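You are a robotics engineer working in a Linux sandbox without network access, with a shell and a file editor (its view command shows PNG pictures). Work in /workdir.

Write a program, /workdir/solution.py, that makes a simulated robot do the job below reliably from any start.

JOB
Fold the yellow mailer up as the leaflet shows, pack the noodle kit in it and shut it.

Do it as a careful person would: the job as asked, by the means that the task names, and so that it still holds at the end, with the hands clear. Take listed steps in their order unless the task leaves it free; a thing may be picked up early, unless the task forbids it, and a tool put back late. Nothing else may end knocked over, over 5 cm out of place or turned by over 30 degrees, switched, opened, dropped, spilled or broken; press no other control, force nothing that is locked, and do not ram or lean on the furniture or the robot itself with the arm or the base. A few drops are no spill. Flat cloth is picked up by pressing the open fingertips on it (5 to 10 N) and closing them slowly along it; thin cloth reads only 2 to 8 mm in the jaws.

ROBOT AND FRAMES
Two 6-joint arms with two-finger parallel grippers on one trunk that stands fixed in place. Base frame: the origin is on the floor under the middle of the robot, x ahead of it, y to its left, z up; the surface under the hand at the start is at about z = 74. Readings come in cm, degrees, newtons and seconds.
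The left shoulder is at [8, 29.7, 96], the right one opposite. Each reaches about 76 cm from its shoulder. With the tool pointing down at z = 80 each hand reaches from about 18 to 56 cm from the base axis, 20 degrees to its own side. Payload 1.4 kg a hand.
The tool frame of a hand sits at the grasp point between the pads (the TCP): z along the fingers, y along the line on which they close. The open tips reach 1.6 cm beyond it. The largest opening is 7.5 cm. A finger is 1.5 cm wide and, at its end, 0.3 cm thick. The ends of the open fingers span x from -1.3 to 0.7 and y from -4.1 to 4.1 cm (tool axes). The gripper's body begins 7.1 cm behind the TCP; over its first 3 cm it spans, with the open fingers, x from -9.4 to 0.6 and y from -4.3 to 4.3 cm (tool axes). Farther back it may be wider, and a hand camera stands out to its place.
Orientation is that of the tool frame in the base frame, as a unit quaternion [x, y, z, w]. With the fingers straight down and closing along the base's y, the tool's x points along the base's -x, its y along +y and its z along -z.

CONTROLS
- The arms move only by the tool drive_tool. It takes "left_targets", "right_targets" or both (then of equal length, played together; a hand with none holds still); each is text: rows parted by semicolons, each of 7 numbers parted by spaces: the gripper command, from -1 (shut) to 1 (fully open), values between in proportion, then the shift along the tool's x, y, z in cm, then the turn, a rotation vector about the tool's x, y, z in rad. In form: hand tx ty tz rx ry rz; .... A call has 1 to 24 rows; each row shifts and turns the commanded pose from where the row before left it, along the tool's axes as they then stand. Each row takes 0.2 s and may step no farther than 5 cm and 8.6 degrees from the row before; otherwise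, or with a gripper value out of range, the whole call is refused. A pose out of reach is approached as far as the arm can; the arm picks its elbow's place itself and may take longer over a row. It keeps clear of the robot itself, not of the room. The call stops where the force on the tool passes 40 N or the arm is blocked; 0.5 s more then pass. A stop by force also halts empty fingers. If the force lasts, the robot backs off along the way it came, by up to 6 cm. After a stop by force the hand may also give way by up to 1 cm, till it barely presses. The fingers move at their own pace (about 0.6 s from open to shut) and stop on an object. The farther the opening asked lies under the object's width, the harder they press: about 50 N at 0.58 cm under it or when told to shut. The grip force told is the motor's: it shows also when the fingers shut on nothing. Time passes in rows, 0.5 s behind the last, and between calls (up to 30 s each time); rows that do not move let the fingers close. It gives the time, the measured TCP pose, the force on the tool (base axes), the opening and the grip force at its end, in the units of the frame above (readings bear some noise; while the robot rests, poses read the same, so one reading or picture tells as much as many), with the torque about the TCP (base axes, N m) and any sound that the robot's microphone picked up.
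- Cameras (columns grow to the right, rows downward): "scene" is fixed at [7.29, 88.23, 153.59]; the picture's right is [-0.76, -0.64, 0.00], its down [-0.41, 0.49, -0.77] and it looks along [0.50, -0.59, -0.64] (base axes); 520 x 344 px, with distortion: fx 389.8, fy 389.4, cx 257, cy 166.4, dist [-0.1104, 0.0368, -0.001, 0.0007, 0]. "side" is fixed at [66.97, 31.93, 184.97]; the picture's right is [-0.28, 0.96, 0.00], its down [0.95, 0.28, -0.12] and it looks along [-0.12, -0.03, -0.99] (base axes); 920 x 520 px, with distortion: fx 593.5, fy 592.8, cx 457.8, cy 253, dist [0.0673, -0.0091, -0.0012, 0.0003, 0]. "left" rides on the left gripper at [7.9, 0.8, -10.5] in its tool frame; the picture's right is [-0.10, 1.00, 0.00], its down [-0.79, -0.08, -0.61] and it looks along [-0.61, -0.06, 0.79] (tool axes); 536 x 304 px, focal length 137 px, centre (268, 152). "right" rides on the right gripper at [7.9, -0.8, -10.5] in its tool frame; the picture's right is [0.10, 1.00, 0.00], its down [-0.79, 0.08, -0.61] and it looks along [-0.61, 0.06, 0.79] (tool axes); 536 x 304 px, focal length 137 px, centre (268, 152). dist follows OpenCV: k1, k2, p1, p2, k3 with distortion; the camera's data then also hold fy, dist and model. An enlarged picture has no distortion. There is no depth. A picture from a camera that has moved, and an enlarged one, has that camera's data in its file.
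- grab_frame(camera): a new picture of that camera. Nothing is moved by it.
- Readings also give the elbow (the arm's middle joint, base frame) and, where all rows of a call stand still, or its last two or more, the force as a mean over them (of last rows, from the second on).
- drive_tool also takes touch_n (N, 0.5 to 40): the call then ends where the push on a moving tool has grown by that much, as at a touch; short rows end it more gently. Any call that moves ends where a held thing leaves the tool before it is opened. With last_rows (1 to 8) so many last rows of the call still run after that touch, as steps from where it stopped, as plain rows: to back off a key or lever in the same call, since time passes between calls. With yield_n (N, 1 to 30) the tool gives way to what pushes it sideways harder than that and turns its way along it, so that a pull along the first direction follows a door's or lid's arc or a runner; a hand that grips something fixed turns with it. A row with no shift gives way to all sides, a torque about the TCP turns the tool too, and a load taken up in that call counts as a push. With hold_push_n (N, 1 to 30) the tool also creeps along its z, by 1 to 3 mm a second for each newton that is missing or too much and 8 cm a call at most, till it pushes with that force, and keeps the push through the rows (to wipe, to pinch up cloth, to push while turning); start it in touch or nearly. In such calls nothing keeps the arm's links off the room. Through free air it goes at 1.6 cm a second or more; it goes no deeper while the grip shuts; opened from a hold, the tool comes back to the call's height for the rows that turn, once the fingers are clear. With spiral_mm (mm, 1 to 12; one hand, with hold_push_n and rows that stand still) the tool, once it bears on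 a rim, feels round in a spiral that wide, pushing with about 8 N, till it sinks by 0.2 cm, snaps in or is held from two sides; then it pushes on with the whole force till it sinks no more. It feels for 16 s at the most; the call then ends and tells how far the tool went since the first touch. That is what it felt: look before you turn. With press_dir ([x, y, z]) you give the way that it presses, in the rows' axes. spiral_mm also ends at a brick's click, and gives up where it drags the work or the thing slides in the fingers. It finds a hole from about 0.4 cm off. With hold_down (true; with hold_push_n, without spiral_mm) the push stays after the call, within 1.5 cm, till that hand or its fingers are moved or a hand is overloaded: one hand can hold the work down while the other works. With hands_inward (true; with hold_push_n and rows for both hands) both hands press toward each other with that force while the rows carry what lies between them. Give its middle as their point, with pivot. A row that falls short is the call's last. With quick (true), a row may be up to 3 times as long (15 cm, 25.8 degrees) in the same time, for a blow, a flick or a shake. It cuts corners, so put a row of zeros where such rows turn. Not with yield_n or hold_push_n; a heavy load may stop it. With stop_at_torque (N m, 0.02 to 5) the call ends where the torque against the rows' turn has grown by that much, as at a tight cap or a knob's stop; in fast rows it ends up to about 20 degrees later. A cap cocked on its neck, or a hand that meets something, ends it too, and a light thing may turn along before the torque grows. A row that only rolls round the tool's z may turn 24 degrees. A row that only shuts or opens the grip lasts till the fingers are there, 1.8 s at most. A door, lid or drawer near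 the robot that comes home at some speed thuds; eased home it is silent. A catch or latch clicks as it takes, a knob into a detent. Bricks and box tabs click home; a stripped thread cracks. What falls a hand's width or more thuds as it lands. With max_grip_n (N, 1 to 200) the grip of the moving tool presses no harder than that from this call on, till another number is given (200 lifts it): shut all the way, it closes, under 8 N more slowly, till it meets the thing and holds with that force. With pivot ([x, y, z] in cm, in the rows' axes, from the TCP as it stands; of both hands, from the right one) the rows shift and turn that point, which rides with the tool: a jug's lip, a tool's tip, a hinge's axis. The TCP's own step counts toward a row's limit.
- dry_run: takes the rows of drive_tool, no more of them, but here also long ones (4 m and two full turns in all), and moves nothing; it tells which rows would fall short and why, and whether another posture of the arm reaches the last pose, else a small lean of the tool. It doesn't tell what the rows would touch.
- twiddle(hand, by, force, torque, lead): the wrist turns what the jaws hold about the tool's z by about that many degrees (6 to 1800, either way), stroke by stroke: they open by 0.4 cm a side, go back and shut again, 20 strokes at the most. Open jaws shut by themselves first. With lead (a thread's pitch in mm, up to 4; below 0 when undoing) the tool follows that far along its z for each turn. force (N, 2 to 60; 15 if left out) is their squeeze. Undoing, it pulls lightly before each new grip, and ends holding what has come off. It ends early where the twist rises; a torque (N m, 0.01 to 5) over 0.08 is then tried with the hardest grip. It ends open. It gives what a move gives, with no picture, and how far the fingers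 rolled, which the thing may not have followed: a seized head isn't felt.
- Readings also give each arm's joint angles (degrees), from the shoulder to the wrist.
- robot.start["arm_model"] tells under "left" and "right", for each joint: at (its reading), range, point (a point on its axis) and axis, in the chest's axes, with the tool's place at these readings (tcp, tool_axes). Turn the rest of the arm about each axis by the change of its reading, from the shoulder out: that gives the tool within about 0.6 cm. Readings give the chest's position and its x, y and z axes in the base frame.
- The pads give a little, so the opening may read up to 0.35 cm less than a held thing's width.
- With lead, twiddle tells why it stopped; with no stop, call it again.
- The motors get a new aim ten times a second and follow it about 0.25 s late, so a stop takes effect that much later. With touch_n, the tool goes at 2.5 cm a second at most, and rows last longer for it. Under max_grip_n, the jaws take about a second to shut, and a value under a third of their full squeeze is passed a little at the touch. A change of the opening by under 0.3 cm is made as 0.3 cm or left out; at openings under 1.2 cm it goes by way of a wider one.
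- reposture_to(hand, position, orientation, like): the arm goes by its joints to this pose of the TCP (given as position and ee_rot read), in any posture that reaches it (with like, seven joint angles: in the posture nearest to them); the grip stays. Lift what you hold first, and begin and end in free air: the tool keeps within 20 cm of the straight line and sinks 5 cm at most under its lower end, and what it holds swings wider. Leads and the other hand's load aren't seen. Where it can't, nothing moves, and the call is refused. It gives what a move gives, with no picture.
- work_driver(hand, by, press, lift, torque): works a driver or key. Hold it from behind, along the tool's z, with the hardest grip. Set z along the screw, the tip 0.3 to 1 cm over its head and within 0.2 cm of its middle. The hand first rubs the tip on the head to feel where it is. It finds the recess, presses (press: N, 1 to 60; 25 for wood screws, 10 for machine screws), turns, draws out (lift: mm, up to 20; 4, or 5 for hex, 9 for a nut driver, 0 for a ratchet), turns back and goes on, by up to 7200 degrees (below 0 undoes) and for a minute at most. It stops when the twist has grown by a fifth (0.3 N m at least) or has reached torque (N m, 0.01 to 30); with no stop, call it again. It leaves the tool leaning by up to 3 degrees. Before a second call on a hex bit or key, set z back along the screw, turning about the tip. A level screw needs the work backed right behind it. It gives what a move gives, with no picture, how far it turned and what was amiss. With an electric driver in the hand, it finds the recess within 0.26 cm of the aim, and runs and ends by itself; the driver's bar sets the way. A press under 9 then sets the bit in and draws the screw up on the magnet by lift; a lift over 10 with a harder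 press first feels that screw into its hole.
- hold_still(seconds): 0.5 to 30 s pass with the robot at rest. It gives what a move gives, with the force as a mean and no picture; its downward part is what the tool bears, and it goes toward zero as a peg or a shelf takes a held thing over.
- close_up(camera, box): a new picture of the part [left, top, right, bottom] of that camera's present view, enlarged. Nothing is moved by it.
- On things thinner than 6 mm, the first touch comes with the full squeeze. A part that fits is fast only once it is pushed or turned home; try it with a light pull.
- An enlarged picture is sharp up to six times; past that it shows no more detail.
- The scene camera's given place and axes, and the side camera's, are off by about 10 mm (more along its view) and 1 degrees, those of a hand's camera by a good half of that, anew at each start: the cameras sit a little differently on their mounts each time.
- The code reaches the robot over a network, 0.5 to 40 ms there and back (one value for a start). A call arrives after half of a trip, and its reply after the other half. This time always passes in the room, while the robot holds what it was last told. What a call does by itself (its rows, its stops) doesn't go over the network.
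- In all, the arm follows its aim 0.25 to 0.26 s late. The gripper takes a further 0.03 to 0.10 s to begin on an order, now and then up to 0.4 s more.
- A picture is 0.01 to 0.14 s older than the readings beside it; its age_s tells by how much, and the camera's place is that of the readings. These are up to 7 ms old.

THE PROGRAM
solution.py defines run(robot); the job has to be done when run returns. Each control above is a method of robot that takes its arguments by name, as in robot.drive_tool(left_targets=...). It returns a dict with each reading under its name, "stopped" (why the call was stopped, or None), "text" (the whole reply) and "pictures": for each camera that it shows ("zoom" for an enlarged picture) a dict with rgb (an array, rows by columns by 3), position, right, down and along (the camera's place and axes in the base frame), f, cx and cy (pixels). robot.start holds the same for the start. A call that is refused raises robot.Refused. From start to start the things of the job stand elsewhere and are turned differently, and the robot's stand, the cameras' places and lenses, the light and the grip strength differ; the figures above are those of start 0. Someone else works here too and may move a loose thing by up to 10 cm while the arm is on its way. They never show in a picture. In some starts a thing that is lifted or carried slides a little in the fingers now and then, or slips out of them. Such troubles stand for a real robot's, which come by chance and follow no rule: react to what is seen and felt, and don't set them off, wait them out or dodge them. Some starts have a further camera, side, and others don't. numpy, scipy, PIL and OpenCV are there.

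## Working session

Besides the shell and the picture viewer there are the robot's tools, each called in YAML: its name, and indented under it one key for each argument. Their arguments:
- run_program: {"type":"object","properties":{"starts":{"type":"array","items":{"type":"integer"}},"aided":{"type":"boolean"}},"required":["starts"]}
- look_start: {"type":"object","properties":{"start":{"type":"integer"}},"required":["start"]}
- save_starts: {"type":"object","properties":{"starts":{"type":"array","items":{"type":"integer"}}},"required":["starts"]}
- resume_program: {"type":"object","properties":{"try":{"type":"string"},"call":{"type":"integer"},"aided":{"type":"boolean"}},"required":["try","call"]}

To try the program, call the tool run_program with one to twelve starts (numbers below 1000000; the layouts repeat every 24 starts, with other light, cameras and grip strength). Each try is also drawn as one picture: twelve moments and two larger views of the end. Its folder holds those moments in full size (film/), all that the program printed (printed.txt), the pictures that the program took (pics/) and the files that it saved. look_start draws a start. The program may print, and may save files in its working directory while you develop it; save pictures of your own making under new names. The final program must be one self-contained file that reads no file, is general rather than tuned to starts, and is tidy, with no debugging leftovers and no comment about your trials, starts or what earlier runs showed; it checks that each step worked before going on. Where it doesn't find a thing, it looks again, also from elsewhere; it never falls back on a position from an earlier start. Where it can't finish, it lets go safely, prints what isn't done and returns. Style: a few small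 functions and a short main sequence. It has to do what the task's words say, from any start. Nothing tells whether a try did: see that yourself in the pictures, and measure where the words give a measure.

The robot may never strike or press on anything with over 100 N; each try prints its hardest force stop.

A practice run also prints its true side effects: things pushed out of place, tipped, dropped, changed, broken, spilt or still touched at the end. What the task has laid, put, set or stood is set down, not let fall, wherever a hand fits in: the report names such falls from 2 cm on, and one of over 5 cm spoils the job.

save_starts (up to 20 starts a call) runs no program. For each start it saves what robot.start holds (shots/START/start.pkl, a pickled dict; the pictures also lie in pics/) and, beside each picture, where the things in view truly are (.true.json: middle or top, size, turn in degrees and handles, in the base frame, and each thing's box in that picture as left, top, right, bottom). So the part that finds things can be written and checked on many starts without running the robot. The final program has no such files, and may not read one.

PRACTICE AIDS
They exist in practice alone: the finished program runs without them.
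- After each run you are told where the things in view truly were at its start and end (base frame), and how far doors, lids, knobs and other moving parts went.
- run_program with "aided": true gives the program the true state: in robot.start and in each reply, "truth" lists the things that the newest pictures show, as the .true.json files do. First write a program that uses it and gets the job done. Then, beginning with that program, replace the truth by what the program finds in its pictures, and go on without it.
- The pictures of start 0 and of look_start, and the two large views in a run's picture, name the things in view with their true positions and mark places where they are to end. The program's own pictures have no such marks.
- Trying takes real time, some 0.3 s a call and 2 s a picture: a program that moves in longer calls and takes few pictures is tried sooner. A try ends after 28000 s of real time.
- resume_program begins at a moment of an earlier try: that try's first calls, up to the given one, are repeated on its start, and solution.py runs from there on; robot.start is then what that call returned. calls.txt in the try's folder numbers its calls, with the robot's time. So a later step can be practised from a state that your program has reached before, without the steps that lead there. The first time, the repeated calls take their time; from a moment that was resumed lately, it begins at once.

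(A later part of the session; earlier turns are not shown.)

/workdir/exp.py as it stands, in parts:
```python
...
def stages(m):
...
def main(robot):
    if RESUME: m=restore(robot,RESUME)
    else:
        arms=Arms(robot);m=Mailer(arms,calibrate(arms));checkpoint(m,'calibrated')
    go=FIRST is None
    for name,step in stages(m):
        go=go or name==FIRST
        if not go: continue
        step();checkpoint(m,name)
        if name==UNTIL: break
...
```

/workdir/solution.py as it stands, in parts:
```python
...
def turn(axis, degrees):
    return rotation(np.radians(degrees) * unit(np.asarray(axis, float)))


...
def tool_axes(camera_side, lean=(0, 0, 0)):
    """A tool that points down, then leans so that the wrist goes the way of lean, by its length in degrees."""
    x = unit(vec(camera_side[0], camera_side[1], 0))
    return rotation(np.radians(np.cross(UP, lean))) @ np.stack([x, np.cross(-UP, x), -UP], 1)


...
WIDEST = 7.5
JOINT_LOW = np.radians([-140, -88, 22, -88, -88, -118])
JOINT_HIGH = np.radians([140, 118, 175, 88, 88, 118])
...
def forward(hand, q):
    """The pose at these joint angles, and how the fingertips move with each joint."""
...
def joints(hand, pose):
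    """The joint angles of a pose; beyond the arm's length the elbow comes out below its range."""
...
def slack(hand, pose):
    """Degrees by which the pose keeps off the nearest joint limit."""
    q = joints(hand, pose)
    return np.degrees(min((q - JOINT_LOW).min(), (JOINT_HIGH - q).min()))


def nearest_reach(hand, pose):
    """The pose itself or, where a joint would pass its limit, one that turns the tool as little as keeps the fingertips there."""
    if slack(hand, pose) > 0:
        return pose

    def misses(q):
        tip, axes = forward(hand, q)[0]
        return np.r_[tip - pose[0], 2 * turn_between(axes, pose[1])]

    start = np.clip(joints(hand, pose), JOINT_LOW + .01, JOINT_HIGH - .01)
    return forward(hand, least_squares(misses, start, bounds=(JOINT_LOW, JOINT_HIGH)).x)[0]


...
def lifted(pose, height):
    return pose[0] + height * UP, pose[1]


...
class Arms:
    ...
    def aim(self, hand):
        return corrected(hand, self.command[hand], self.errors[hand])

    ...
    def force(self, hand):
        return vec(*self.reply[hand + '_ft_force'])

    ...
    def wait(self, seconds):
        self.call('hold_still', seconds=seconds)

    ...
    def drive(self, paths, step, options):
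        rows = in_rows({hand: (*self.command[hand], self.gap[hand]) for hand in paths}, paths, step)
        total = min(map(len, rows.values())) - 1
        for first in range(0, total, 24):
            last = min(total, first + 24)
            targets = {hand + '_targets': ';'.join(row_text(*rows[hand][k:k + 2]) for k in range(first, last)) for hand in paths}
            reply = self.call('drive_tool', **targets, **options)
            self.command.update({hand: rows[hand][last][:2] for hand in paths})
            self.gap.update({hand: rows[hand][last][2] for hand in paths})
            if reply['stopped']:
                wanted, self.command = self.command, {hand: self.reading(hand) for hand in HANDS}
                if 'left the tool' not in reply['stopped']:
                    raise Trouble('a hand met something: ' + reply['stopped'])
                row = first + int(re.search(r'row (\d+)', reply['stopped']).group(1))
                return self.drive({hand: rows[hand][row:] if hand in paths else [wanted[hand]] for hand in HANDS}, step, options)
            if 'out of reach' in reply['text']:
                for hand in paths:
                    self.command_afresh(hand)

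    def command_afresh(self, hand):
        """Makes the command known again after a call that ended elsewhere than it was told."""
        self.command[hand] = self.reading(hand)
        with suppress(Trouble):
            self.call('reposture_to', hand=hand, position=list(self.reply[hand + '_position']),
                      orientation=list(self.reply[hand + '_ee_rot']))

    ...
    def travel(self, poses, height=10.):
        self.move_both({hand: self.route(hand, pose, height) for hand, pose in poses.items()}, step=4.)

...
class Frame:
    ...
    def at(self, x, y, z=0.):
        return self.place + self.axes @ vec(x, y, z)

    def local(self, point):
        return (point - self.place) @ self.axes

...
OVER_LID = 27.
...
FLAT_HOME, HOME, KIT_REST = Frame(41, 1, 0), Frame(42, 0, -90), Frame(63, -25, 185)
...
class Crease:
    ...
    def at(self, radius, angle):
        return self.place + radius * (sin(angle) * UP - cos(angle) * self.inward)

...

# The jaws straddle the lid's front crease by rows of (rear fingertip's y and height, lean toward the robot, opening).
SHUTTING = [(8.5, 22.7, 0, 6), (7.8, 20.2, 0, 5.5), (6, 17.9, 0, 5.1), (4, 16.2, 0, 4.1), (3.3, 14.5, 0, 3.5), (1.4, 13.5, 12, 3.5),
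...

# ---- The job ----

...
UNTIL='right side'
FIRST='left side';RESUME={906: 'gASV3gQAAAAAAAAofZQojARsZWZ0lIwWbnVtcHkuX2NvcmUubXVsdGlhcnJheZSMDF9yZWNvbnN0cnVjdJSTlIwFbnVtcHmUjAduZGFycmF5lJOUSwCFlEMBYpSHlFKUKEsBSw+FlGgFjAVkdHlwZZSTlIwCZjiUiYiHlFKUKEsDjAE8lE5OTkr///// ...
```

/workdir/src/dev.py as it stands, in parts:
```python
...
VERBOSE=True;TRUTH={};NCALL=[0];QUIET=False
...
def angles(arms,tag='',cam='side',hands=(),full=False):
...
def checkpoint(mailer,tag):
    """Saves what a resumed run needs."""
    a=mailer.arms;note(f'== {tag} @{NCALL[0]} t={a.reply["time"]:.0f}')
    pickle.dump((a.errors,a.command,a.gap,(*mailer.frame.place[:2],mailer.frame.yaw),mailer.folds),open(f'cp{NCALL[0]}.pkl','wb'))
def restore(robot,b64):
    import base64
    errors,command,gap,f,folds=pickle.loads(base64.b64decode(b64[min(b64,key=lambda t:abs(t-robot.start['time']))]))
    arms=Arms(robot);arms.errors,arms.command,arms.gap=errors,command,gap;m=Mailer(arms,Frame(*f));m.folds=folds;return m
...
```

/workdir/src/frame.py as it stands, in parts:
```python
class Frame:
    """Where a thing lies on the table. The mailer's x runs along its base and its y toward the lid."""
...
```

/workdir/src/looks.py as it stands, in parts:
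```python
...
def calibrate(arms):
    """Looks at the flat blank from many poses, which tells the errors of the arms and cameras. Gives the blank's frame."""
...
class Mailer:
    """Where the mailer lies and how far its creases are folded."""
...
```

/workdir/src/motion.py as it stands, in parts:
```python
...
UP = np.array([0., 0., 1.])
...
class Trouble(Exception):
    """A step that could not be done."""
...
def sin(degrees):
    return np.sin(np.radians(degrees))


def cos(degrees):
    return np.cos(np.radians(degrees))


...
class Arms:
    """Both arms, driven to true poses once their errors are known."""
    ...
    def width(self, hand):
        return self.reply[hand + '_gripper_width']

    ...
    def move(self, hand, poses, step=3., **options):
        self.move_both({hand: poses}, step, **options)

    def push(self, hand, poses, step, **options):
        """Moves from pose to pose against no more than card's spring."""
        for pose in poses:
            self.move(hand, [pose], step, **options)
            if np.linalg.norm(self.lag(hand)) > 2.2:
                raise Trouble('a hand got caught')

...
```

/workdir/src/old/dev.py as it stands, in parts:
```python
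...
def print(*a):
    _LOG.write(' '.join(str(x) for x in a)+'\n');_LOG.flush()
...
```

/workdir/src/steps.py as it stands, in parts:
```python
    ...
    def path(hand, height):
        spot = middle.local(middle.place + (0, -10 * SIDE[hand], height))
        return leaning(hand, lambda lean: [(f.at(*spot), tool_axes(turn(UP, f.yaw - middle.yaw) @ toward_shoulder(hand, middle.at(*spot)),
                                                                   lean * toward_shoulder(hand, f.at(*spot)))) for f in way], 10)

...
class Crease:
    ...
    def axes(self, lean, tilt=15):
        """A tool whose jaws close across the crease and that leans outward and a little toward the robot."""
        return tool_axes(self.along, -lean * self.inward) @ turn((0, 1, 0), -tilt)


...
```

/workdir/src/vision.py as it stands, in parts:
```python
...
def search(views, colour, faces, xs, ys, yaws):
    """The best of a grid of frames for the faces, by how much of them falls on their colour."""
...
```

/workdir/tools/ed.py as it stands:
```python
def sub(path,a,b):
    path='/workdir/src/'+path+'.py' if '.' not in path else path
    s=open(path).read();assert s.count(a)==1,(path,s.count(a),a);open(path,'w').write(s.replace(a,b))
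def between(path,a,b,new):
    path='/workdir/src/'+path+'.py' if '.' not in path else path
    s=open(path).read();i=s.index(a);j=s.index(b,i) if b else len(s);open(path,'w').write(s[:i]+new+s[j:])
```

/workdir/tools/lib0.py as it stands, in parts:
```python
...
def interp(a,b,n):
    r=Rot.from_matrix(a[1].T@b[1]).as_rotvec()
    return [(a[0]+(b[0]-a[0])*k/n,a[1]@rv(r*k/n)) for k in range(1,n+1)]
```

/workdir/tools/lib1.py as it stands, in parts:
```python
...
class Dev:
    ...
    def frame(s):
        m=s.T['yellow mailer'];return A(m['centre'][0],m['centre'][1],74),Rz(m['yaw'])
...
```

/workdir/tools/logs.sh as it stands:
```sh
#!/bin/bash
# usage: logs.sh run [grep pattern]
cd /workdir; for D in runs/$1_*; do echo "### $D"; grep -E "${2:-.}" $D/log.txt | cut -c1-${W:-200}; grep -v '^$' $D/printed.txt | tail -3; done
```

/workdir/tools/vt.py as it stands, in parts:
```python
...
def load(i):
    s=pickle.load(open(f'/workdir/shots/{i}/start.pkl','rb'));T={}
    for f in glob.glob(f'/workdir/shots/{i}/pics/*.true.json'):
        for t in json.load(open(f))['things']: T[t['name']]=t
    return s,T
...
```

resume_program:
  try: "119_start5"
  call: 401
  aided: true

```text
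start 5: the program ran to its end; ended at 900 s after 110 calls; force stops 0; side effects: none; picture: runs/123_start5/film.png
truly, at the start (base frame, cm): yellow mailer middle [47.0, 17.9, 74.1], turned -79.0 degrees; noodle kit middle [55.2, -10.6, 76.0], turned 151.0 degrees; yellow mailer inside top [47.4, 18.0, 74.2], turned -79.0 degrees; yellow mailer left front ear middle [35.0, 29.1, 74.1], turned to -0.0 degrees (shut 90.0, open 0.0); yellow mailer front wall middle [37.5, 16.0, 74.1], turned to 0.0 degrees (shut 90.0, open 0.0); yellow mailer left outer wall middle [44.3, 31.4, 74.1], turned to 0.0 degrees (shut 90.0, open 0.0); yellow mailer left wall top middle [43.6, 34.6, 74.1], turned to 0.0 degrees (shut 90.0, open 0.0); yellow mailer left inner wall middle [43.0, 37.9, 74.1], turned to 0.0 degrees (shut 90.0, open 0.0); yellow mailer right front ear middle [40.3, 3.0, 74.1], turned to -0.0 degrees (shut 90.0, open 0.0); yellow mailer left back ear middle [53.7, 32.9, 74.1], turned to 0.0 degrees (shut 90.0, open 0.0); yellow mailer back wall middle [56.5, 19.9, 74.1], turned to -0.0 degrees (shut 90.0, open 0.0); yellow mailer right outer wall middle [49.7, 4.5, 74.1], turned to 0.0 degrees (shut 90.0, open 0.0); yellow mailer right wall top middle [50.4, 1.3, 74.1], turned to -0.0 degrees (shut 90.0, open 0.0); yellow mailer right back ear middle [59.0, 6.8, 74.1], turned to 0.0 degrees (shut 90.0, open 0.0); yellow mailer right inner wall middle [51.0, -2.0, 74.1], turned to -0.0 degrees (shut 90.0, open 0.0); yellow mailer left lid wing middle [63.7, 33.7, 74.1], turned to 0.0 degrees (shut 90.0, open 0.0)
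truly, at the end (base frame, cm): yellow mailer middle [42.2, 0.0, 74.1], turned -91.0 degrees; noodle kit middle [62.3, -24.8, 75.9], turned -176.0 degrees; yellow mailer inside top [42.6, 0.0, 74.2], turned -91.0 degrees; yellow mailer right lid wing middle [49.2, -12.2, 87.0], turned to -3.9 degrees (shut 90.0, open 0.0); yellow mailer left lid wing middle [49.5, 12.0, 87.0], turned to -3.6 degrees (shut 90.0, open 0.0); yellow mailer left wall top middle [42.3, 10.3, 80.3], turned to 88.1 degrees (shut 90.0, open 0.0); yellow mailer right wall top middle [42.1, -10.4, 80.3], turned to 89.3 degrees (shut 90.0, open 0.0); yellow mailer left outer wall middle [42.3, 10.6, 77.2], turned to 89.6 degrees (shut 90.0, open 0.0); yellow mailer right outer wall middle [42.1, -10.6, 77.2], turned to 89.6 degrees (shut 90.0, open 0.0); yellow mailer left inner wall middle [42.3, 10.1, 77.3], turned to 91.7 degrees (shut 90.0, open 0.0); yellow mailer right inner wall middle [42.1, -10.2, 77.3], turned to 91.1 degrees (shut 90.0, open 0.0); yellow mailer left front ear middle [38.6, 10.4, 77.1], turned to 89.6 degrees (shut 90.0, open 0.0); yellow mailer right front ear middle [38.4, -10.4, 77.1], turned to 89.6 degrees (shut 90.0, open 0.0); yellow mailer lid middle [49.2, -0.1, 86.8], turned to -1.1 degrees (shut 90.0, open 0.0); yellow mailer tuck flap middle [48.7, -0.1, 96.0], turned to 17.9 degrees (shut 90.0, open 0.0); yellow mailer back wall middle [48.9, -0.1, 77.2], turned to 88.9 degrees (shut 90.0, open 0.0)
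truly, parts that move: yellow mailer left front ear turns from 90 (shut) to 0 (open) degrees: -0 at the start, -17.7 to 152 on the way, 89.6 at the end; yellow mailer front wall turns from 90 (shut) to 0 (open) degrees: 0 at the start, 0 to 145.7 on the way, 89 at the end; yellow mailer left outer wall turns from 90 (shut) to 0 (open) degrees: 0 at the start, 0 to 90.4 on the way, 89.6 at the end; yellow mailer left wall top turns from 90 (shut) to 0 (open) degrees: 0 at the start, -0.2 to 103.5 on the way, 88.1 at the end; yellow mailer left inner wall turns from 90 (shut) to 0 (open) degrees: 0 at the start, -0.1 to 108.8 on the way, 91.7 at the end; yellow mailer right front ear turns from 90 (shut) to 0 (open) degrees: -0 at the start, -17.7 to 152.5 on the way, 89.6 at the end; yellow mailer left back ear turns from 90 (shut) to 0 (open) degrees: 0 at the start, -16.6 to 151.8 on the way, 89.6 at the end; yellow mailer back wall turns from 90 (shut) to 0 (open) degrees: -0 at the start, -0 to 145.5 on the way, 88.9 at the end
```

```bash
cd /workdir; W=170 tools/logs.sh 122; W=170 tools/logs.sh 123
```

```text
### runs/122_start3
#7 LOOK 0.93 (41.4 0.3 -90) err(-0.4 0.3 -1.1) ba=79/79 fr=89/89 LBea=90/90? LFea=89/89 Lsi=33/33? RBea=92/92 RFea=89/89 Rsi=37/34 tu=23/24?
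#10 wing held: M(41.8 0.0 -89 0) LBea=90 Lsi=33 RBea=92 RFea=89 Rsi=34 ba=88 fr=89  | l(-13.3 7.2 13.4) lag(-0.2 0.1 0.1) F(-0 -0 -1) w0.14
#12 wing back: Lwi=-17 ba=92  | l(-13.0 7.4 13.5) lag(-0.3 -0.1 0.0) F(-1 -2 0) w0.14
#14 stood: LFea=89 Lwi=-4  | l(-17.4 7.3 17.6) lag(-0.4 -0.0 0.1) F(1 -3 -1) w4.05
#19 swept: Lsi=62  | l(-15.3 -2.2 7.6) lag(-0.3 0.1 0.3) F(-1 1 -1)
#21 (-8, 2.6, 62): Lri=2 Lsi=89  | l(-11.1 -2.4 8.9) lag(-0.2 0.2 0.1) F(-1 2 -2)
#23 (20, 2.6, 60): Lli=12 Lri=16  | l(-10.3 -2.3 8.1) lag(-0.2 0.1 -0.1) F(-1 1 1) w1.94
#25 (40, 2.8, 58): LBea=95 LFea=94 Lli=3 Lri=51  | l(-9.5 -1.9 8.4) lag(-0.5 -0.3 -1.4) F(-5 -0 9) w3.57
  trouble in left side a hand got caught
#34 LOOK 0.79 (41.6 0.3 -90) err(-0.2 0.3 -1.2) ba=90/90? fr=88/85? Lli=80/2 Lri=-25/53 Lsi=61/48 Lwi=0/-4
TROUBLE left side
### runs/123_start5
#7 LOOK 0.97 (42.1 -0.1 -90) err(-0.1 -0.1 0.0) ba=75/75 fr=89/89 LBea=90/90 LFea=90/90 Lsi=35/34? RBea=92/91 RFea=90/90 Rsi=33/33 tu=20/23?
#10 wing held: M(42.3 -0.1 -91 0) LBea=90 Lsi=34 RBea=91 RFea=90 Rsi=33 ba=87 fr=89 li=4  | l(-13.5 6.9 13.4) lag(0.1 0.1 0.1) F(1 0 0) w0.14
#12 wing back: Lwi=-17 ba=92 li=-0  | l(-13.3 7.1 13.6) lag(0.0 -0.1 -0.1) F(1 -2 -0) w0.14
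#14 stood: LFea=90 Lwi=-4 ba=86  | l(-18.0 6.9 17.6) lag(0.3 -0.1 0.0) F(-0 0 0) w4.05
#19 swept: M(42.3 -0.1 -90 0) Lsi=61  | l(-15.2 -2.3 7.8) lag(-0.0 0.1 0.1) F(-0 2 -0)
#21 (-8, 2.6, 62): Lri=2 Lsi=88  | l(-11.1 -2.2 8.9) lag(0.1 0.0 0.0) F(-1 1 -2)
#23 (20, 2.6, 60): Lli=10 Lri=13 Lsi=90  | l(-10.2 -2.1 8.1) lag(0.1 -0.0 -0.1) F(-1 -1 2) w1.95
#25 (40, 2.8, 58): LFea=92 Lli=13 Lri=28  | l(-9.7 -2.1 7.3) lag(0.1 -0.1 -0.3) F(-4 -2 2) w3.71
#27 (60, 3.1, 55): Lri=48  | l(-9.3 -1.9 6.2) lag(0.1 -0.2 -0.3) F(-3 -1 3) w5.04
#29 (90, 3.5, 48): LFea=93 Lri=80  | l(-8.8 -1.9 4.5) lag(0.1 -0.2 -0.2) F(-2 -0 2) w5.66
#31 (120, 3.9, 36): M(42.3 -0.1 -91 0) Lli=20 Lri=103  | l(-8.8 -2.1 3.2) lag(0.1 -0.2 -0.1) F(-2 0 2) w4.42
#33 (145, 4.2, 20): Lli=47  | l(-9.2 -2.0 2.5) lag(0.0 -0.3 -0.0) F(-0 -1 -1) w2.86
#35 (165, 4.5, 4): LFea=91 Lli=60  | l(-9.6 -2.1 2.3) lag(-0.2 -0.3 -0.3) F(-2 -2 6) w1.78
#37 shut -4: Lri=102  | l(-9.6 -2.1 2.4) lag(-0.7 -0.2 -0.5) F(-4 -1 12) w1.79
#39 shut -1: Lli=91 Lri=80  | l(-9.9 -2.1 2.3) lag(-0.4 -0.3 -0.5) F(-3 -3 13) w1.20
#41 shut 2: Lli=109 Lri=71  | l(-10.3 -2.1 2.3) lag(-0.1 -0.3 -0.5) F(0 -1 15) w0.60
#46 down 0.3: Lli=102 Lri=79  | l(-10.3 -2.0 2.3) lag(0.0 -0.1 -0.3) F(1 -0 7) w0.66
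#48 down 0.6: Lli=93 Lri=88  | l(-10.3 -2.0 2.2) lag(0.0 -0.1 -0.5) F(0 -2 10) w0.66
  !#49  heard: click, click
#50 down 0.9:  | l(-10.4 -2.0 2.0) lag(0.1 -0.1 -0.5) F(-1 -3 12) w0.67
#57 LOOK 1.05 (42.2 -0.1 -90) err(-0.1 -0.0 0.6) ba=86/87? Lli=95/92 Lri=84/88 Lsi=85/90 Lwi=0/-4
== left side @57 t=830
#64 LOOK 1.00 (42.0 0.3 -91) err(-0.2 0.4 0.2)
#67 wing held: li=3 tu=22  | r(13.0 7.2 13.4) lag(-0.1 0.0 0.1) F(0 -1 -0) w0.14
#69 wing back: Rwi=-17 ba=89  | r(12.8 7.5 13.4) lag(-0.1 -0.3 0.1) F(0 -1 0) w0.14
#71 stood: Rwi=-4  | r(17.2 7.4 17.4) lag(-0.1 -0.3 0.3) F(-0 -0 -1) w4.05
#76 swept: Rsi=62  | r(15.0 -2.0 7.6) lag(-0.2 -0.1 0.4) F(1 1 -1)
#78 (-8, 2.6, 62): Rri=2 Rsi=89  | r(10.9 -2.1 8.8) lag(-0.3 -0.1 0.2) F(1 0 -1)
#80 (20, 2.6, 60): Rli=12 Rri=15  | r(10.0 -2.0 8.0) lag(-0.3 -0.2 0.0) F(1 0 1) w1.88
#82 (40, 2.8, 58): Rri=32  | r(9.6 -1.8 6.9) lag(-0.4 -0.3 0.1) F(8 -2 6) w3.70
#84 (60, 3.1, 55): RFea=92 Rri=51  | r(9.1 -1.8 5.8) lag(-0.4 -0.4 0.0) F(7 -1 6) w5.10
#86 (90, 3.5, 48): Rli=7 Rri=88  | r(8.8 -1.6 4.0) lag(-0.4 -0.6 0.3) F(2 -0 1) w5.64
#88 (120, 3.9, 36): Rli=22 Rri=104  | r(8.9 -1.6 2.9) lag(-0.5 -0.6 0.2) F(2 -1 3) w4.40
#90 (145, 4.2, 20): Rli=47  | r(9.3 -1.6 2.2) lag(-0.4 -0.6 0.2) F(1 -0 0) w2.83
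#92 (165, 4.5, 4): RFea=90 Rli=59 li=-4  | r(9.7 -1.7 2.1) lag(-0.2 -0.5 -0.1) F(3 -1 8) w1.81
#94 shut -4:  | r(9.8 -1.7 2.1) lag(0.3 -0.5 -0.3) F(4 -1 13) w1.85
#96 shut -1: Rli=88 Rri=82  | r(10.0 -1.6 2.1) lag(0.1 -0.6 -0.3) F(3 -2 15) w1.33
#98 shut 2: RBea=90 Rli=104 Rri=76  | r(10.4 -1.6 2.1) lag(-0.3 -0.6 -0.3) F(1 -0 16) w0.59
  !#102  heard: click, click
#103 down 0.3: Rli=91 Rri=89  | r(10.6 -1.5 2.0) lag(-0.2 -0.1 -0.2) F(-0 -2 9) w0.64
#110 LOOK 1.10 (42.0 0.1 -90) err(-0.2 0.1 0.6) Lsi=85/90 Rli=95/91 Rri=84/89 Rsi=88/90 Rwi=0/-4 tu=18/18
== right side @110 t=900
```

```bash
cd /workdir; cat > t.py <<'E'
import sys;sys.path.insert(0,'tools')
from ed import *
between('steps','# The inner wall is rolled','def seat_tabs','''# The inner wall is rolled over by rows of (its angle from upright, the upper fingertip's radius, lean).
ROLL = [(-8, 2.6, 62), (20, 2.6, 60), (40, 2.8, 58), (60, 3.1, 55), (90, 3.5, 48), (120, 3.9, 36), (145, 4, 20), (165, 3.9, 6)]


def roll_over(arms, hand, root, rows):
    """The upper fingertip rolls the inner wall over while the lower one backs the outer wall. Ends with the jaws shut on both."""
    def fork(angle, radius, lean):
        inside = .4 * sin(angle / 2) + radius * sin(angle)
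        gap = (inside + np.interp(angle, (20, 90), (.9, 0))) / cos(lean)
        upper = root.place + inside * root.inward + (6.4 + radius * cos(angle)) * UP
        return upper - gap / 2 * (sin(lean) * UP + cos(lean) * root.inward), root.axes(lean), gap

    for row in rows:
        arms.push(hand, [fork(*row)], step=1, max_grip_n=30)
        if VERBOSE: angles(arms, str(row), hands=[hand], cam=hand)  #dev
    for lean, radius in (0, 3.6), (2, 3.4), (4, 3.1), (7, 2.8):
        arms.move(hand, [(*fork(180, radius, lean)[:2], 0)] * 3, step=1)
        angles(arms, 'shut %d' % lean, hands=[hand], cam=hand)  #dev
        if .45 < arms.width(hand) < .9:
            return
    raise Trouble('an inner wall would not roll over')


''')
E
python3 t.py; cat >> exp.py <<'E'
E
python3 - <<'E'
s=open('/workdir/exp.py').read()
s=s.replace("    go=FIRST is None\n","    first=FIRST[min(FIRST,key=lambda t:abs(t-robot.start['time']))] if isinstance(FIRST,dict) else FIRST\n    go=first is None\n").replace("name==FIRST","name==first")
open('/workdir/exp.py','w').write(s)
E
cat > mk.sh <<'E'
#!/bin/bash
# usage: mk.sh [UNTIL] [trydir:afterstage ...]   (resumes at the stage that follows afterstage)
cd /workdir; cat src/motion.py src/frame.py src/vision.py src/looks.py src/steps.py src/dev.py exp.py > solution.py
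echo "UNTIL='$1'" >> solution.py; shift
python3 - "$@" >> solution.py <<'PY'
import sys,glob,re,base64,os
R={}
for arg in sys.argv[1:]:
    run,after=arg.split(':')
    for d in sorted(glob.glob(f'runs/{run}*')):
        n=len([l for l in open(d+'/calls.txt') if l[0].isdigit()]) ;log=open(d+'/log.txt').read()
        for m in re.finditer(r'== %s @(\d+) t=(\d+)'%after,log):
            R[int(m[2])]=after,base64.b64encode(open(f'{d}/cp{m[1]}.pkl','rb').read()).decode()
            c=[l.split() for l in open(d+'/calls.txt') if l[0].isdigit()]
            base=re.search(r'^BASE (\d+)',log,re.M)
            near=[x[0] for x in c if abs(float(x[1])-int(m[2]))<.6]
            print(d,after,'rel',m[1],'t',m[2],'calls at that time',near,file=sys.stderr)
print(f'RESUME={R!r}')
PY
python3 -m py_compile solution.py
E
cat > t.py <<'E'
import sys;sys.path.insert(0,'tools')
from ed import *
between('dev','def restore(','def run(','''def restore(robot,table):
    import base64
    after,b64=table[min(table,key=lambda t:abs(t-robot.start['time']))]
    errors,command,gap,f,folds=pickle.loads(base64.b64decode(b64))
    arms=Arms(robot);arms.errors,arms.command,arms.gap=errors,command,gap;m=Mailer(arms,Frame(*f));m.folds=folds;return m,after
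''')
between('/workdir/exp.py','def main(','ONCE=','''def main(robot):
    after='calibrated'
    if RESUME: m,after=restore(robot,RESUME)
    else:
        arms=Arms(robot);m=Mailer(arms,calibrate(arms));checkpoint(m,'calibrated')
    go=after=='calibrated'
    for name,step in stages(m):
        if go:
            step();checkpoint(m,name)
            if name==UNTIL: break
        go=go or name==after
''')
E
python3 t.py; ./mk.sh tuck '119_start3:right up' '123_start5:right side'; head -3 runs/123_start5/calls.txt; tail -2 runs/123_start5/calls.txt
```

```text
1 4.1 s drive_tool
2 4.2 s grab_frame
3 4.2 s grab_frame
510 900.2 s grab_frame
511 900.2 s grab_frameruns/119_start3 right up rel 494 t 906 calls at that time ['491', '492', '493', '494']
runs/123_start5 right side rel 110 t 900 calls at that time ['508', '509', '510', '511']
```

resume_program:
  try: "119_start3"
  call: 494
  aided: true

```text
start 3: the program ran to its end; ended at 991 s after 65 calls; force stops 0; side effects: none; picture: runs/124_start3/film.png
truly, at the start (base frame, cm): yellow mailer middle [38.8, 31.9, 74.1], turned -113.0 degrees; noodle kit middle [38.3, 3.0, 75.9], turned -150.0 degrees; yellow mailer inside top [39.2, 31.8, 74.2], turned -113.0 degrees; yellow mailer front wall middle [29.9, 35.6, 74.1], turned to 0.0 degrees (shut 90.0, open 0.0); yellow mailer right front ear middle [24.8, 23.3, 74.1], turned to -0.0 degrees (shut 90.0, open 0.0); yellow mailer right outer wall middle [33.5, 19.3, 74.1], turned to 0.0 degrees (shut 90.0, open 0.0); yellow mailer right wall top middle [32.2, 16.2, 74.1], turned to 0.0 degrees (shut 90.0, open 0.0); yellow mailer left front ear middle [35.1, 47.9, 74.1], turned to -0.0 degrees (shut 90.0, open 0.0); yellow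 mailer right inner wall middle [30.9, 13.2, 74.1], turned to 0.0 degrees (shut 90.0, open 0.0); yellow mailer back wall middle [47.7, 28.2, 74.1], turned to -0.0 degrees (shut 90.0, open 0.0); yellow mailer left outer wall middle [44.1, 44.5, 74.1], turned to 0.0 degrees (shut 90.0, open 0.0); yellow mailer right back ear middle [42.4, 15.9, 74.1], turned to 0.0 degrees (shut 90.0, open 0.0); yellow mailer left wall top middle [45.4, 47.6, 74.1], turned to 0.0 degrees (shut 90.0, open 0.0); yellow mailer left back ear middle [52.7, 40.5, 74.1], turned to 0.0 degrees (shut 90.0, open 0.0); yellow mailer left inner wall middle [46.6, 50.6, 74.1], turned to 0.0 degrees (shut 90.0, open 0.0); yellow mailer lid middle [56.6, 24.5, 74.1], turned to 0.0 degrees (shut 90.0, open 0.0)
truly, at the end (base frame, cm): yellow mailer middle [42.0, 0.1, 74.1], turned -90.0 degrees; noodle kit middle [62.7, -24.4, 75.9], turned -176.0 degrees; yellow mailer inside top [42.4, 0.1, 74.2], turned -90.0 degrees; yellow mailer right inner wall middle [42.1, -18.4, 79.7], turned to 0.7 degrees (shut 90.0, open 0.0); yellow mailer right lid wing middle [49.5, -11.9, 87.0], turned to 0.3 degrees (shut 90.0, open 0.0); yellow mailer right wall top middle [42.1, -15.8, 77.7], turned to 0.9 degrees (shut 90.0, open 0.0); yellow mailer right outer wall middle [42.1, -13.0, 75.9], turned to 34.4 degrees (shut 90.0, open 0.0); yellow mailer right back ear middle [45.9, -10.1, 77.2], turned to 91.6 degrees (shut 90.0, open 0.0); yellow mailer right front ear middle [38.4, -10.3, 77.1], turned to 89.2 degrees (shut 90.0, open 0.0); yellow mailer lid middle [49.4, 0.2, 86.8], turned to -1.3 degrees (shut 90.0, open 0.0); yellow mailer tuck flap middle [49.1, 0.2, 95.9], turned to 21.5 degrees (shut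 90.0, open 0.0); yellow mailer back wall middle [48.7, 0.2, 77.2], turned to 87.0 degrees (shut 90.0, open 0.0); yellow mailer front wall middle [35.3, 0.1, 77.2], turned to 89.0 degrees (shut 90.0, open 0.0); yellow mailer left wall top middle [41.9, 10.5, 80.3], turned to 88.1 degrees (shut 90.0, open 0.0); yellow mailer left inner wall middle [41.9, 10.3, 77.3], turned to 92.2 degrees (shut 90.0, open 0.0); yellow mailer left lid wing middle [49.5, 12.3, 87.0], turned to -3.9 degrees (shut 90.0, open 0.0)
truly, parts that move: yellow mailer front wall turns from 90 (shut) to 0 (open) degrees: 0 at the start, 0 to 90.1 on the way, 89 at the end; yellow mailer right front ear turns from 90 (shut) to 0 (open) degrees: -0 at the start, -0 to 89.3 on the way, 89.2 at the end; yellow mailer right outer wall turns from 90 (shut) to 0 (open) degrees: 0 at the start, 0 to 34.6 on the way, 34.4 at the end; yellow mailer right wall top turns from 90 (shut) to 0 (open) degrees: 0 at the start, 0 to 0.9 on the way, 0.9 at the end; yellow mailer left front ear turns from 90 (shut) to 0 (open) degrees: -0 at the start, -0 to 90.1 on the way, 89.6 at the end; yellow mailer right inner wall turns from 90 (shut) to 0 (open) degrees: 0 at the start, 0 to 0.8 on the way, 0.7 at the end; yellow mailer back wall turns from 90 (shut) to 0 (open) degrees: -0 at the start, -0 to 91.5 on the way, 87 at the end; yellow mailer left outer wall turns from 90 (shut) to 0 (open) degrees: 0 at the start, 0 to 90.4 on the way, 89.6 at the end
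```

resume_program:
  try: "123_start5"
  call: 511
  aided: true

```text
start 5: the program ran to its end; ended at 1086 s after 78 calls; force stops 0; side effects: none; picture: runs/125_start5/film.png
truly, at the start (base frame, cm): yellow mailer middle [47.0, 17.9, 74.1], turned -79.0 degrees; noodle kit middle [55.2, -10.6, 76.0], turned 151.0 degrees; yellow mailer inside top [47.4, 18.0, 74.2], turned -79.0 degrees; yellow mailer left front ear middle [35.0, 29.1, 74.1], turned to -0.0 degrees (shut 90.0, open 0.0); yellow mailer front wall middle [37.5, 16.0, 74.1], turned to 0.0 degrees (shut 90.0, open 0.0); yellow mailer left outer wall middle [44.3, 31.4, 74.1], turned to 0.0 degrees (shut 90.0, open 0.0); yellow mailer left wall top middle [43.6, 34.6, 74.1], turned to 0.0 degrees (shut 90.0, open 0.0); yellow mailer left inner wall middle [43.0, 37.9, 74.1], turned to 0.0 degrees (shut 90.0, open 0.0); yellow mailer right front ear middle [40.3, 3.0, 74.1], turned to -0.0 degrees (shut 90.0, open 0.0); yellow mailer left back ear middle [53.7, 32.9, 74.1], turned to 0.0 degrees (shut 90.0, open 0.0); yellow mailer back wall middle [56.5, 19.9, 74.1], turned to -0.0 degrees (shut 90.0, open 0.0); yellow mailer right outer wall middle [49.7, 4.5, 74.1], turned to 0.0 degrees (shut 90.0, open 0.0); yellow mailer right wall top middle [50.4, 1.3, 74.1], turned to -0.0 degrees (shut 90.0, open 0.0); yellow mailer right back ear middle [59.0, 6.8, 74.1], turned to 0.0 degrees (shut 90.0, open 0.0); yellow mailer right inner wall middle [51.0, -2.0, 74.1], turned to -0.0 degrees (shut 90.0, open 0.0); yellow mailer left lid wing middle [63.7, 33.7, 74.1], turned to 0.0 degrees (shut 90.0, open 0.0)
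truly, at the end (base frame, cm): yellow mailer middle [42.0, 0.1, 74.1], turned -89.0 degrees; noodle kit middle [41.5, -0.6, 76.1], turned -88.0 degrees; yellow mailer inside top [42.4, 0.1, 74.2], turned -89.0 degrees; yellow mailer left lid wing middle [45.7, 9.9, 86.9], turned to 90.0 degrees (shut 90.0, open 0.0); yellow mailer right lid wing middle [46.0, -9.7, 86.9], turned to 88.5 degrees (shut 90.0, open 0.0); yellow mailer left wall top middle [41.8, 10.5, 80.3], turned to 87.9 degrees (shut 90.0, open 0.0); yellow mailer right wall top middle [42.1, -10.3, 80.3], turned to 88.8 degrees (shut 90.0, open 0.0); yellow mailer left outer wall middle [41.8, 10.7, 77.2], turned to 89.6 degrees (shut 90.0, open 0.0); yellow mailer right outer wall middle [42.1, -10.5, 77.2], turned to 89.6 degrees (shut 90.0, open 0.0); yellow mailer left inner wall middle [41.8, 10.2, 77.3], turned to 91.4 degrees (shut 90.0, open 0.0); yellow mailer right inner wall middle [42.1, -10.0, 77.3], turned to 90.5 degrees (shut 90.0, open 0.0); yellow mailer left front ear middle [38.2, 10.4, 77.1], turned to 89.6 degrees (shut 90.0, open 0.0); yellow mailer right front ear middle [38.5, -10.3, 77.1], turned to 89.6 degrees (shut 90.0, open 0.0); yellow mailer tuck flap middle [45.4, 0.2, 94.4], turned to 63.0 degrees (shut 90.0, open 0.0); yellow mailer lid middle [48.2, 0.2, 86.8], turned to 1.1 degrees (shut 90.0, open 0.0); yellow mailer back wall middle [48.5, 0.2, 77.2], turned to 91.2 degrees (shut 90.0, open 0.0)
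truly, parts that move: yellow mailer left front ear turns from 90 (shut) to 0 (open) degrees: -0 at the start, -0 to 93.4 on the way, 89.6 at the end; yellow mailer front wall turns from 90 (shut) to 0 (open) degrees: 0 at the start, 0 to 89.8 on the way, 89.4 at the end; yellow mailer left outer wall turns from 90 (shut) to 0 (open) degrees: 0 at the start, 0 to 90.4 on the way, 89.6 at the end; yellow mailer left wall top turns from 90 (shut) to 0 (open) degrees: 0 at the start, 0 to 103.5 on the way, 87.9 at the end; yellow mailer left inner wall turns from 90 (shut) to 0 (open) degrees: 0 at the start, 0 to 108.8 on the way, 91.4 at the end; yellow mailer right front ear turns from 90 (shut) to 0 (open) degrees: -0 at the start, -0 to 92.1 on the way, 89.6 at the end; yellow mailer left back ear turns from 90 (shut) to 0 (open) degrees: 0 at the start, 0 to 91.2 on the way, 89.6 at the end; yellow mailer back wall turns from 90 (shut) to 0 (open) degrees: -0 at the start, -0 to 91.5 on the way, 91.2 at the end
```

```bash
cd /workdir; W=170 tools/logs.sh 124; W=170 tools/logs.sh 125
```

```text
### runs/124_start3
#7 LOOK 0.91 (41.6 0.5 -90) err(-0.4 0.4 -1.0) ba=79/79 fr=89/89 LBea=90/90? LFea=89/89 Lsi=33/33? RBea=92/92 RFea=89/89 Rsi=37/34 tu=23/24?
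#10 wing held: M(42.0 0.1 -89 0) LBea=90 Lsi=33 RBea=92 RFea=89 Rsi=34 ba=88 fr=89  | l(-13.4 7.2 13.4) lag(-0.2 0.1 0.1) F(0 -0 0) w0.14
#12 wing back: Lwi=-17 ba=92  | l(-13.1 7.4 13.5) lag(-0.2 -0.2 0.0) F(0 -1 -0) w0.14
#14 stood: LFea=89 Lwi=-4  | l(-17.5 7.2 17.7) lag(-0.4 0.0 0.0) F(-0 -2 -1) w4.05
#19 swept: Lsi=61  | l(-15.3 -2.2 7.7) lag(-0.3 0.1 0.3) F(0 -0 -1)
#21 (-8, 2.6, 62): Lli=2 Lri=2 Lsi=89  | l(-11.5 -2.3 8.4) lag(-0.2 0.1 0.1) F(-1 1 -2) w1.09
#23 (20, 2.6, 60): Lli=12 Lri=15  | l(-10.7 -2.3 7.3) lag(-0.3 0.0 -0.1) F(-2 -1 3) w3.71
#25 (40, 2.8, 58): Lri=31  | l(-10.1 -2.2 6.7) lag(-0.3 -0.0 -0.2) F(-1 1 3) w4.90
#27 (60, 3.1, 55): Lri=51  | l(-9.5 -2.2 5.8) lag(-0.3 -0.0 -0.2) F(-2 -2 0) w5.75
#29 (90, 3.5, 48): M(42.0 0.1 -90 0) Lli=9 Lri=88  | l(-9.0 -2.3 4.1) lag(-0.1 -0.1 0.2) F(-1 -0 -0) w5.71
#31 (120, 3.9, 36): Lli=22 Lri=104  | l(-9.0 -2.3 3.0) lag(-0.2 -0.1 0.1) F(-4 1 4) w4.45
#33 (145, 4, 20): Lli=48  | l(-9.4 -2.3 2.5) lag(-0.2 -0.1 0.1) F(-1 -1 0) w2.79
#35 (165, 3.9, 6): Lli=64 Lri=100  | l(-9.9 -2.4 2.6) lag(-0.4 -0.1 -0.0) F(-2 -2 -0) w1.60
#37 shut 0: M(42.1 0.1 -90 1) Lli=68 Lri=98 ba=87  | l(-10.0 -2.4 2.8) lag(-0.8 -0.1 0.0) F(-2 -0 -3) w1.53
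#39 shut 2: Lli=107 Lri=73  | l(-10.5 -2.4 2.9) lag(-0.3 0.0 0.1) F(2 3 -2) w0.61
#44 down 0.3: M(42.0 0.1 -89 1)  | l(-10.4 -2.3 2.8) lag(-0.1 0.1 -0.2) F(-1 2 3) w0.65
#46 down 0.6: M(42.0 0.1 -89 0) Lli=102 Lri=78  | l(-10.5 -2.3 2.7) lag(-0.1 0.0 -0.3) F(-1 -1 8) w0.65
  !#47  heard: click, click
#48 down 0.9: Lli=92 Lri=88  | l(-10.5 -2.2 2.5) lag(-0.0 0.0 -0.5) F(-1 -2 12) w0.65
#55 LOOK 0.89 (41.6 0.3 -90) err(-0.4 0.2 -0.3) ba=85/86? Lli=99/92 Lri=88/88 Lsi=95/90 Lwi=0/-4
== left side @55 t=975
  !#56  left hand out of reach, approached as far as the arm can: row 4 (row 4: joint 4 at its end (1 is at the shoulder); short by 0.6 cm and 3.0 degrees)
  trouble in right side the jaws did not get the card
  !#61  left hand out of reach, approached as far as the arm can: row 2 (row 2: joint 4 at its end (1 is at the shoulder); short by 0.4 cm and 0.0 degrees)
#65 LOOK 0.74 (41.7 0.6 -89) err(-0.3 0.5 0.6) Lsi=95/90? Rli=78/1 Rri=-32/1 Rsi=18/34
TROUBLE right side
### runs/125_start5
#4 KIT [ 62.44 -24.66 183.84] score 4083/5341 err [0.14 0.14] 0 75.90 0
#7 kit gripped: M(42.2 0.0 -91 0) LBea=90 LFea=90 Lli=92 Lri=88 Lsi=90 Lwi=-4 RBea=90 RFea=90 Rli=91 Rri=89 Rsi=90 Rwi=-4 ba=89  | r(24.4 21.0 1.4) lag(-0.1 -0.3 -0.1) F(
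#10 kit over: fr=89  | r(0.4 -0.8 2.4) lag(-0.4 0.1 0.4) F(-0 -1 -1) w5.59
kit [41.2, -0.6, 76.7] -90.00 8 seen local [ 0.62 -0.99  0.  ] 1.00
#13 kit in: M(41.8 0.4 -93 0) tu=18  | r(0.5 -0.2 12.0) lag(-0.2 -0.1 0.6) F(0 -0 -1) w7.50
kit [41.3, -0.2, 76.1] -92.00 0 seen local [ 0.63 -0.47  0.  ] 1.00
#19 LOOK 1.03 (41.7 0.5 -93) err(-0.1 0.1 0.2) ba=87/89 fr=89/89 LBea=90/90 LFea=90/90 Lli=92/92 Lri=87/88 Lsi=86/90 Lwi=0/-4 RBea=90/90 RFea=90/90 Rli=91/91 Rri=88/89 Rs
== pack @19 t=935
#22 wings pinched: M(41.8 0.4 -94 0) Lwi=0 Rwi=-0  | l(-13.6 6.5 13.5) lag(0.1 -0.3 -0.0) F(-1 1 0) w0.14 | r(13.1 6.8 13.4) lag(-0.1 -0.1 0.1) F(0 -1 -1) w0.14
#25 wings in: M(42.1 0.5 -93 0) Lwi=99 Rwi=100 li=2 tu=14  | l(-9.1 3.0 13.4) lag(0.0 -0.3 -0.2) F(-1 -1 -0) w0.14 | r(9.2 3.2 13.3) lag(-0.1 -0.4 -0.1) F(3 -1 1) w0.14
#30 LOOK 1.01 (41.7 0.7 -92) err(-0.1 0.2 0.7) Lwi=53/55 Rsi=85/90 Rwi=55/56
== wings @30 t=962
#37 LOOK 1.02 (41.6 0.2 -90) err(-0.2 0.2 0.5)
#41 pressed: M(42.1 0.2 -89 0) Lwi=55 Rwi=149 ba=91 li=-1 tu=9  | r(7.1 5.7 13.2) lag(-0.5 -0.7 0.2) F(3 0 1) w2.02
#48 LOOK 1.08 (41.8 0.4 -89) err(-0.3 0.2 0.1) Lsi=85/90 Rsi=85/90 Rwi=95/89 tu=22/23
== right wing @48 t=1006
#55 LOOK 0.86 (42.0 0.1 -89) err(-0.1 -0.1 -0.1)
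#59 pressed: M(42.2 0.1 -90 0) Lwi=152 Rwi=88 tu=21  | l(-6.9 5.5 13.4) lag(0.4 -0.2 -0.0) F(-2 -1 2) w1.95
#66 LOOK 1.18 (41.9 0.3 -90) err(-0.3 0.2 0.5) Lsi=85/90 Lwi=90/90
== left wing @66 t=1049
#69 tuck pinched: Lwi=90 tu=13  | r(0.8 6.3 20.6) lag(-0.0 -0.3 0.2) F(0 1 2) w0.13
#72 tuck over: M(42.1 0.0 -89 5) ba=87 li=-9 tu=106  | r(0.8 10.1 18.5) lag(-0.0 -0.3 -1.4) F(1 1 5) w0.13
#78 LOOK 1.04 (41.7 0.2 -89) err(-0.3 0.1 -0.5) Lsi=85/90 Rsi=85/90 tu=69/63
== tuck @78 t=1086
```

```bash
cd /workdir; tail -12 runs/124_start3/calls.txt; cat runs/124_start3/printed.txt | tail -5; ls runs/124_start3/film; grep -h "out of reach" runs/1[01]*/log.txt | cut -c1-170 | sort | uniq -c | sort -rn | head; python3 - <<'E'
import pickle
s=pickle.load(open('/workdir/shots/3/start.pkl','rb'))
print([(j['at'],j['range']) for j in s['arm_model']['left']['joints']] if 'joints' in s['arm_model']['left'] else s['arm_model']['left'].keys())
E
```

```text
548 975.2 s grab_frame
549 975.2 s grab_frame
550 979.6 s drive_tool
551 980.4 s reposture_to
552 981.3 s drive_tool
553 984.8 s drive_tool
554 989.6 s drive_tool
555 990.5 s drive_tool
556 991.3 s reposture_to
557 991.3 s grab_frame
558 991.3 s grab_frame
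559 991.4 s grab_frame
00_906s.png
01_906s.png
02_918s.png
03_918s.png
04_968s.png
05_968s.png
06_975s.png
07_975s.png
08_991s.png
09_991s.png
10_991s.png
11_991s.png
      5   trouble in back a place on the table is out of reach
      2   trouble a place on the table is out of reach
      1   !#422  right hand out of reach, approached as far as the arm can: row 1 (row 1: the arm would meet the other arm; short by 1.2 cm and 1.0 degrees)
      1   !#420  right hand out of reach, approached as far as the arm can: row 1 (row 1: the arm would meet the other arm; short by 1.3 cm and 1.0 degrees)
      1   !#418  right hand out of reach, approached as far as the arm can: row 1 (row 1: the arm would meet the other arm; short by 2.9 cm and 2.0 degrees)
      1   !#416  right hand out of reach, approached as far as the arm can: row 1 (row 1: the arm would meet the other arm; short by 2.8 cm and 2.0 degrees)
      1   !#414  right hand out of reach, approached as far as the arm can: row 1 (row 1: the arm would meet the other arm; short by 2.6 cm and 2.0 degrees)
      1   !#412  right hand out of reach, approached as far as the arm can: row 1 (row 1: the arm would meet the other arm; short by 2.5 cm and 2.0 degrees)
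      1   !#410  right hand out of reach, approached as far as the arm can: row 1 (row 1: the arm would meet the other arm; short by 2.3 cm and 2.0 degrees)
      1   !#408  right hand out of reach, approached as far as the arm can: row 1 (row 1: the arm would meet the other arm; short by 2.1 cm and 2.0 degrees)
dict_keys(['at', 'range', 'point', 'axis', 'slides', 'tcp', 'tool_axes'])
```

```bash
cd /workdir; python3 - <<'E'
import pickle,numpy as np
np.set_printoptions(precision=1,suppress=True,linewidth=200)
for n in range(0,20):
    s=pickle.load(open(f'/workdir/shots/{n}/start.pkl','rb'))
    print(n,s['chest position'] if 'chest position' in s else [k for k in s if 'chest' in k],s['left_position'],s['right_position'])
print(s['arm_model']['left']['range'])
E
grep -n "550\|551\|552\|553" runs/124_start3/calls.txt; ls runs/124_start3/pics | tail -8
```

```text
0 [0.0, -0.01, 95.99] [30.5, 25.18, 95.13] [27.11, -1.8, 95.17]
1 [0.0, 0.01, 95.99] [35.49, 24.05, 98.6] [28.21, -42.78, 97.78]
2 [0.01, -0.01, 96.0] [26.27, 29.46, 95.23] [30.87, -37.13, 95.01]
3 [0.01, 0.0, 96.01] [27.05, 32.14, 95.21] [31.54, -34.83, 96.89]
4 [0.01, 0.0, 95.99] [35.61, 17.04, 95.25] [29.37, -16.17, 99.62]
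5 [-0.02, -0.0, 96.02] [32.05, 23.26, 100.59] [28.92, -41.4, 96.75]
6 [0.0, 0.02, 96.01] [30.3, 14.02, 102.14] [35.29, -49.22, 95.06]
7 [-0.01, 0.0, 96.01] [27.66, 28.19, 102.11] [30.15, -38.96, 94.95]
8 [-0.0, -0.01, 95.99] [34.08, 25.61, 100.89] [36.36, -46.85, 95.07]
9 [0.0, 0.01, 96.0] [35.53, 28.73, 97.52] [32.7, -7.35, 95.24]
10 [0.01, 0.01, 95.99] [31.71, 10.69, 97.55] [36.78, -21.0, 95.16]
11 [-0.01, 0.0, 95.99] [25.76, 30.05, 101.37] [31.18, -36.33, 95.35]
12 [-0.0, 0.01, 95.99] [31.53, 30.54, 99.48] [30.91, -36.55, 95.09]
13 [0.0, -0.01, 95.99] [27.79, 28.01, 95.17] [27.08, -3.51, 95.28]
14 [0.01, 0.03, 95.99] [28.59, 32.04, 95.22] [27.29, -0.38, 95.28]
15 [0.01, 0.02, 96.0] [33.97, 37.43, 95.21] [31.47, -34.77, 94.97]
16 [-0.01, 0.0, 96.0] [30.61, 13.22, 100.76] [27.45, -44.09, 97.3]
17 [0.01, -0.01, 96.0] [32.43, 8.54, 95.14] [35.67, -17.08, 95.15]
18 [0.01, 0.01, 96.0] [34.07, 26.75, 95.24] [29.43, -40.4, 98.17]
19 [-0.0, 0.0, 95.99] [30.24, 25.38, 102.8] [37.72, -44.42, 95.03]
[[-148.0, 173.0], [-88.0, 118.0], [0.0, 0.0], [2.0, 175.0], [-88.0, 88.0], [2.0, 178.0], [-118.0, 118.0]]
324:324 550.4 s drive_tool
325:325 551.1 s drive_tool
550:550 979.6 s drive_tool
551:551 980.4 s reposture_to
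552:552 981.3 s drive_tool
553:553 984.8 s drive_tool
600_right.json
600_right.png
608_scene.json
608_scene.png
609_left.json
609_left.png
610_right.json
610_right.png
```

```bash
cd /workdir; cat > t.py <<'E'
import sys;sys.path.insert(0,'tools')
from ed import *
between('steps','# The jaws straddle','# ---- The job','''# The lid is brought down by rows of (its angle, the tuck flap's, the front fingertip's way down the flap, lean).
SHUTTING = [(20, 110, 3.5, 0), (40, 116, 3.5, 0), (55, 120, 3.5, 8), (66, 120, 3.5, 14), (73, 115, 3, 15)]


def astride(f, lid, tuck, down, lean, spare=0.):
    """The jaws over the lid's front crease, with one fingertip on the tuck flap and the other on the lid."""
    way = lambda angle: cos(angle) * UP - sin(angle) * f.y
    front = f.at(1.5, 6.6, 6.8) + 12.95 * way(lid) + down * way(lid + tuck)
    gap = min(WIDEST, down * sin(tuck) / cos(lid - lean) + spare)
    return front + gap / 2 * way(lean - 90), turn(f.x, lean) @ tool_axes(f.x, 35 * f.x), gap


def shut_lid(mailer):
    """Leads the tuck flap in behind the front wall, then presses the lid home with the rear fingertip."""
    arms, f = mailer.arms, mailer.frame
    lid, tuck = min(50, mailer.folds.get('lid', 0)), mailer.folds['tuck']
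    first = astride(f, lid, tuck, 3.5, 0, 1.5)
    arms.gap['right'] = first[2]
    arms.travel({'right': lifted(first, 2)}, OVER_LID)
    for row in [(lid, max(tuck, 100), 3.5, 0, .7)] + [row for row in SHUTTING if row[0] > lid]:
        arms.push('right', [astride(f, *row)], step=1, max_grip_n=15)
        angles(arms, str(row), hands=['right'], cam='scene')  #dev
    for height in np.arange(8.8, 5.6, -.3):
        arms.move('right', [(f.at(1.5, -4.4, height), tool_axes(f.x, 35 * f.x), WIDEST)], step=1)
        angles(arms, 'press %.1f' % height, hands=['right'], cam='scene')  #dev
        if height < 7.2 and arms.force('right')[2] > 10:
            break
    arms.wait(20)
    arms.move('right', [lifted(arms.aim('right'), 8)], step=1.5)


''')
between('motion','''            if 'out of reach' in reply['text']:''','    def command_afresh','''            short = re.search(r'out of reach.*?row (\\d+).*?short by ([\\d.]+) cm', reply['text'])
            if short:
                for hand in paths:
                    self.command_afresh(hand)
                if float(short[2]) > 2:
                    raise Trouble('a place is out of reach')
                rest = {hand: rows[hand][first + int(short[1]) + 1:] for hand in paths}
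                return self.drive(rest, step, options) if all(rest.values()) else None

''')
sub('motion','''    if slack(hand, pose) > 0:
        return pose
''','''    if slack(hand, pose) > 3:
        return pose
''')
sub('motion','''    start = np.clip(joints(hand, pose), JOINT_LOW + .01, JOINT_HIGH - .01)
    return forward(hand, least_squares(misses, start, bounds=(JOINT_LOW, JOINT_HIGH)).x)[0]''','''    start = np.clip(joints(hand, pose), JOINT_LOW + .06, JOINT_HIGH - .06)
    return forward(hand, least_squares(misses, start, bounds=(JOINT_LOW + .05, JOINT_HIGH - .05)).x)[0]''')
sub('motion','np.radians([-140, -88, 22, -88, -88, -118])','np.radians([-140, -88, 20, -88, -88, -118])')
E
python3 t.py; ./mk.sh shut '124_start3:left side' '125_start5:tuck'; cat > t.py <<'E'
import os;os.chdir('/tmp')
import sys;sys.path.insert(0,'/workdir')
from solution import *
f=HOME
for row in [(0,63,3.5,0,1.5),(0,100,3.5,0,.7)]+SHUTTING:
    p=astride(f,*row);print(row,f.local(p[0]),round(p[2],1),round(slack('right',p)),round(slack('right',lifted(p,2))),np.degrees(joints('right',p)).round())
E
python3 t.py
```

```text
(0, 63, 3.5, 0, 1.5) [ 1.5   5.79 21.34] 4.6 19 13 [ 27.  43.  51.  69. -31. -58.]
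(0, 100, 3.5, 0, 0.7) [ 1.5   5.23 19.14] 4.1 26 21 [ 28.  40.  60.  62. -31. -57.]
(20, 110, 3.5, 0) [ 1.5   1.24 16.72] 3.5 39 35 [ 30.  31.  81.  49. -30. -55.]
(40, 116, 3.5, 0) [ 1.5  -1.09 13.52] 4.1 49 45 [ 32.  28.  93.  39. -29. -53.]
(55, 120, 3.5, 8) [ 1.5  -2.11 11.05] 4.4 64 62 [ 35.  23. 108.  22. -24. -52.]
(66, 120, 3.5, 14) [ 1.5  -2.48  9.18] 4.9 58 60 [ 36.  21. 117.  10. -20. -52.]
(73, 115, 3, 15) [ 1.5  -2.89  8.28] 5.1 56 58 [ 37.  22. 119.   6. -19. -52.]runs/124_start3 left side rel 55 t 975 calls at that time ['546', '547', '548', '549']
runs/125_start5 tuck rel 78 t 1086 calls at that time ['586', '587', '588', '589']
```

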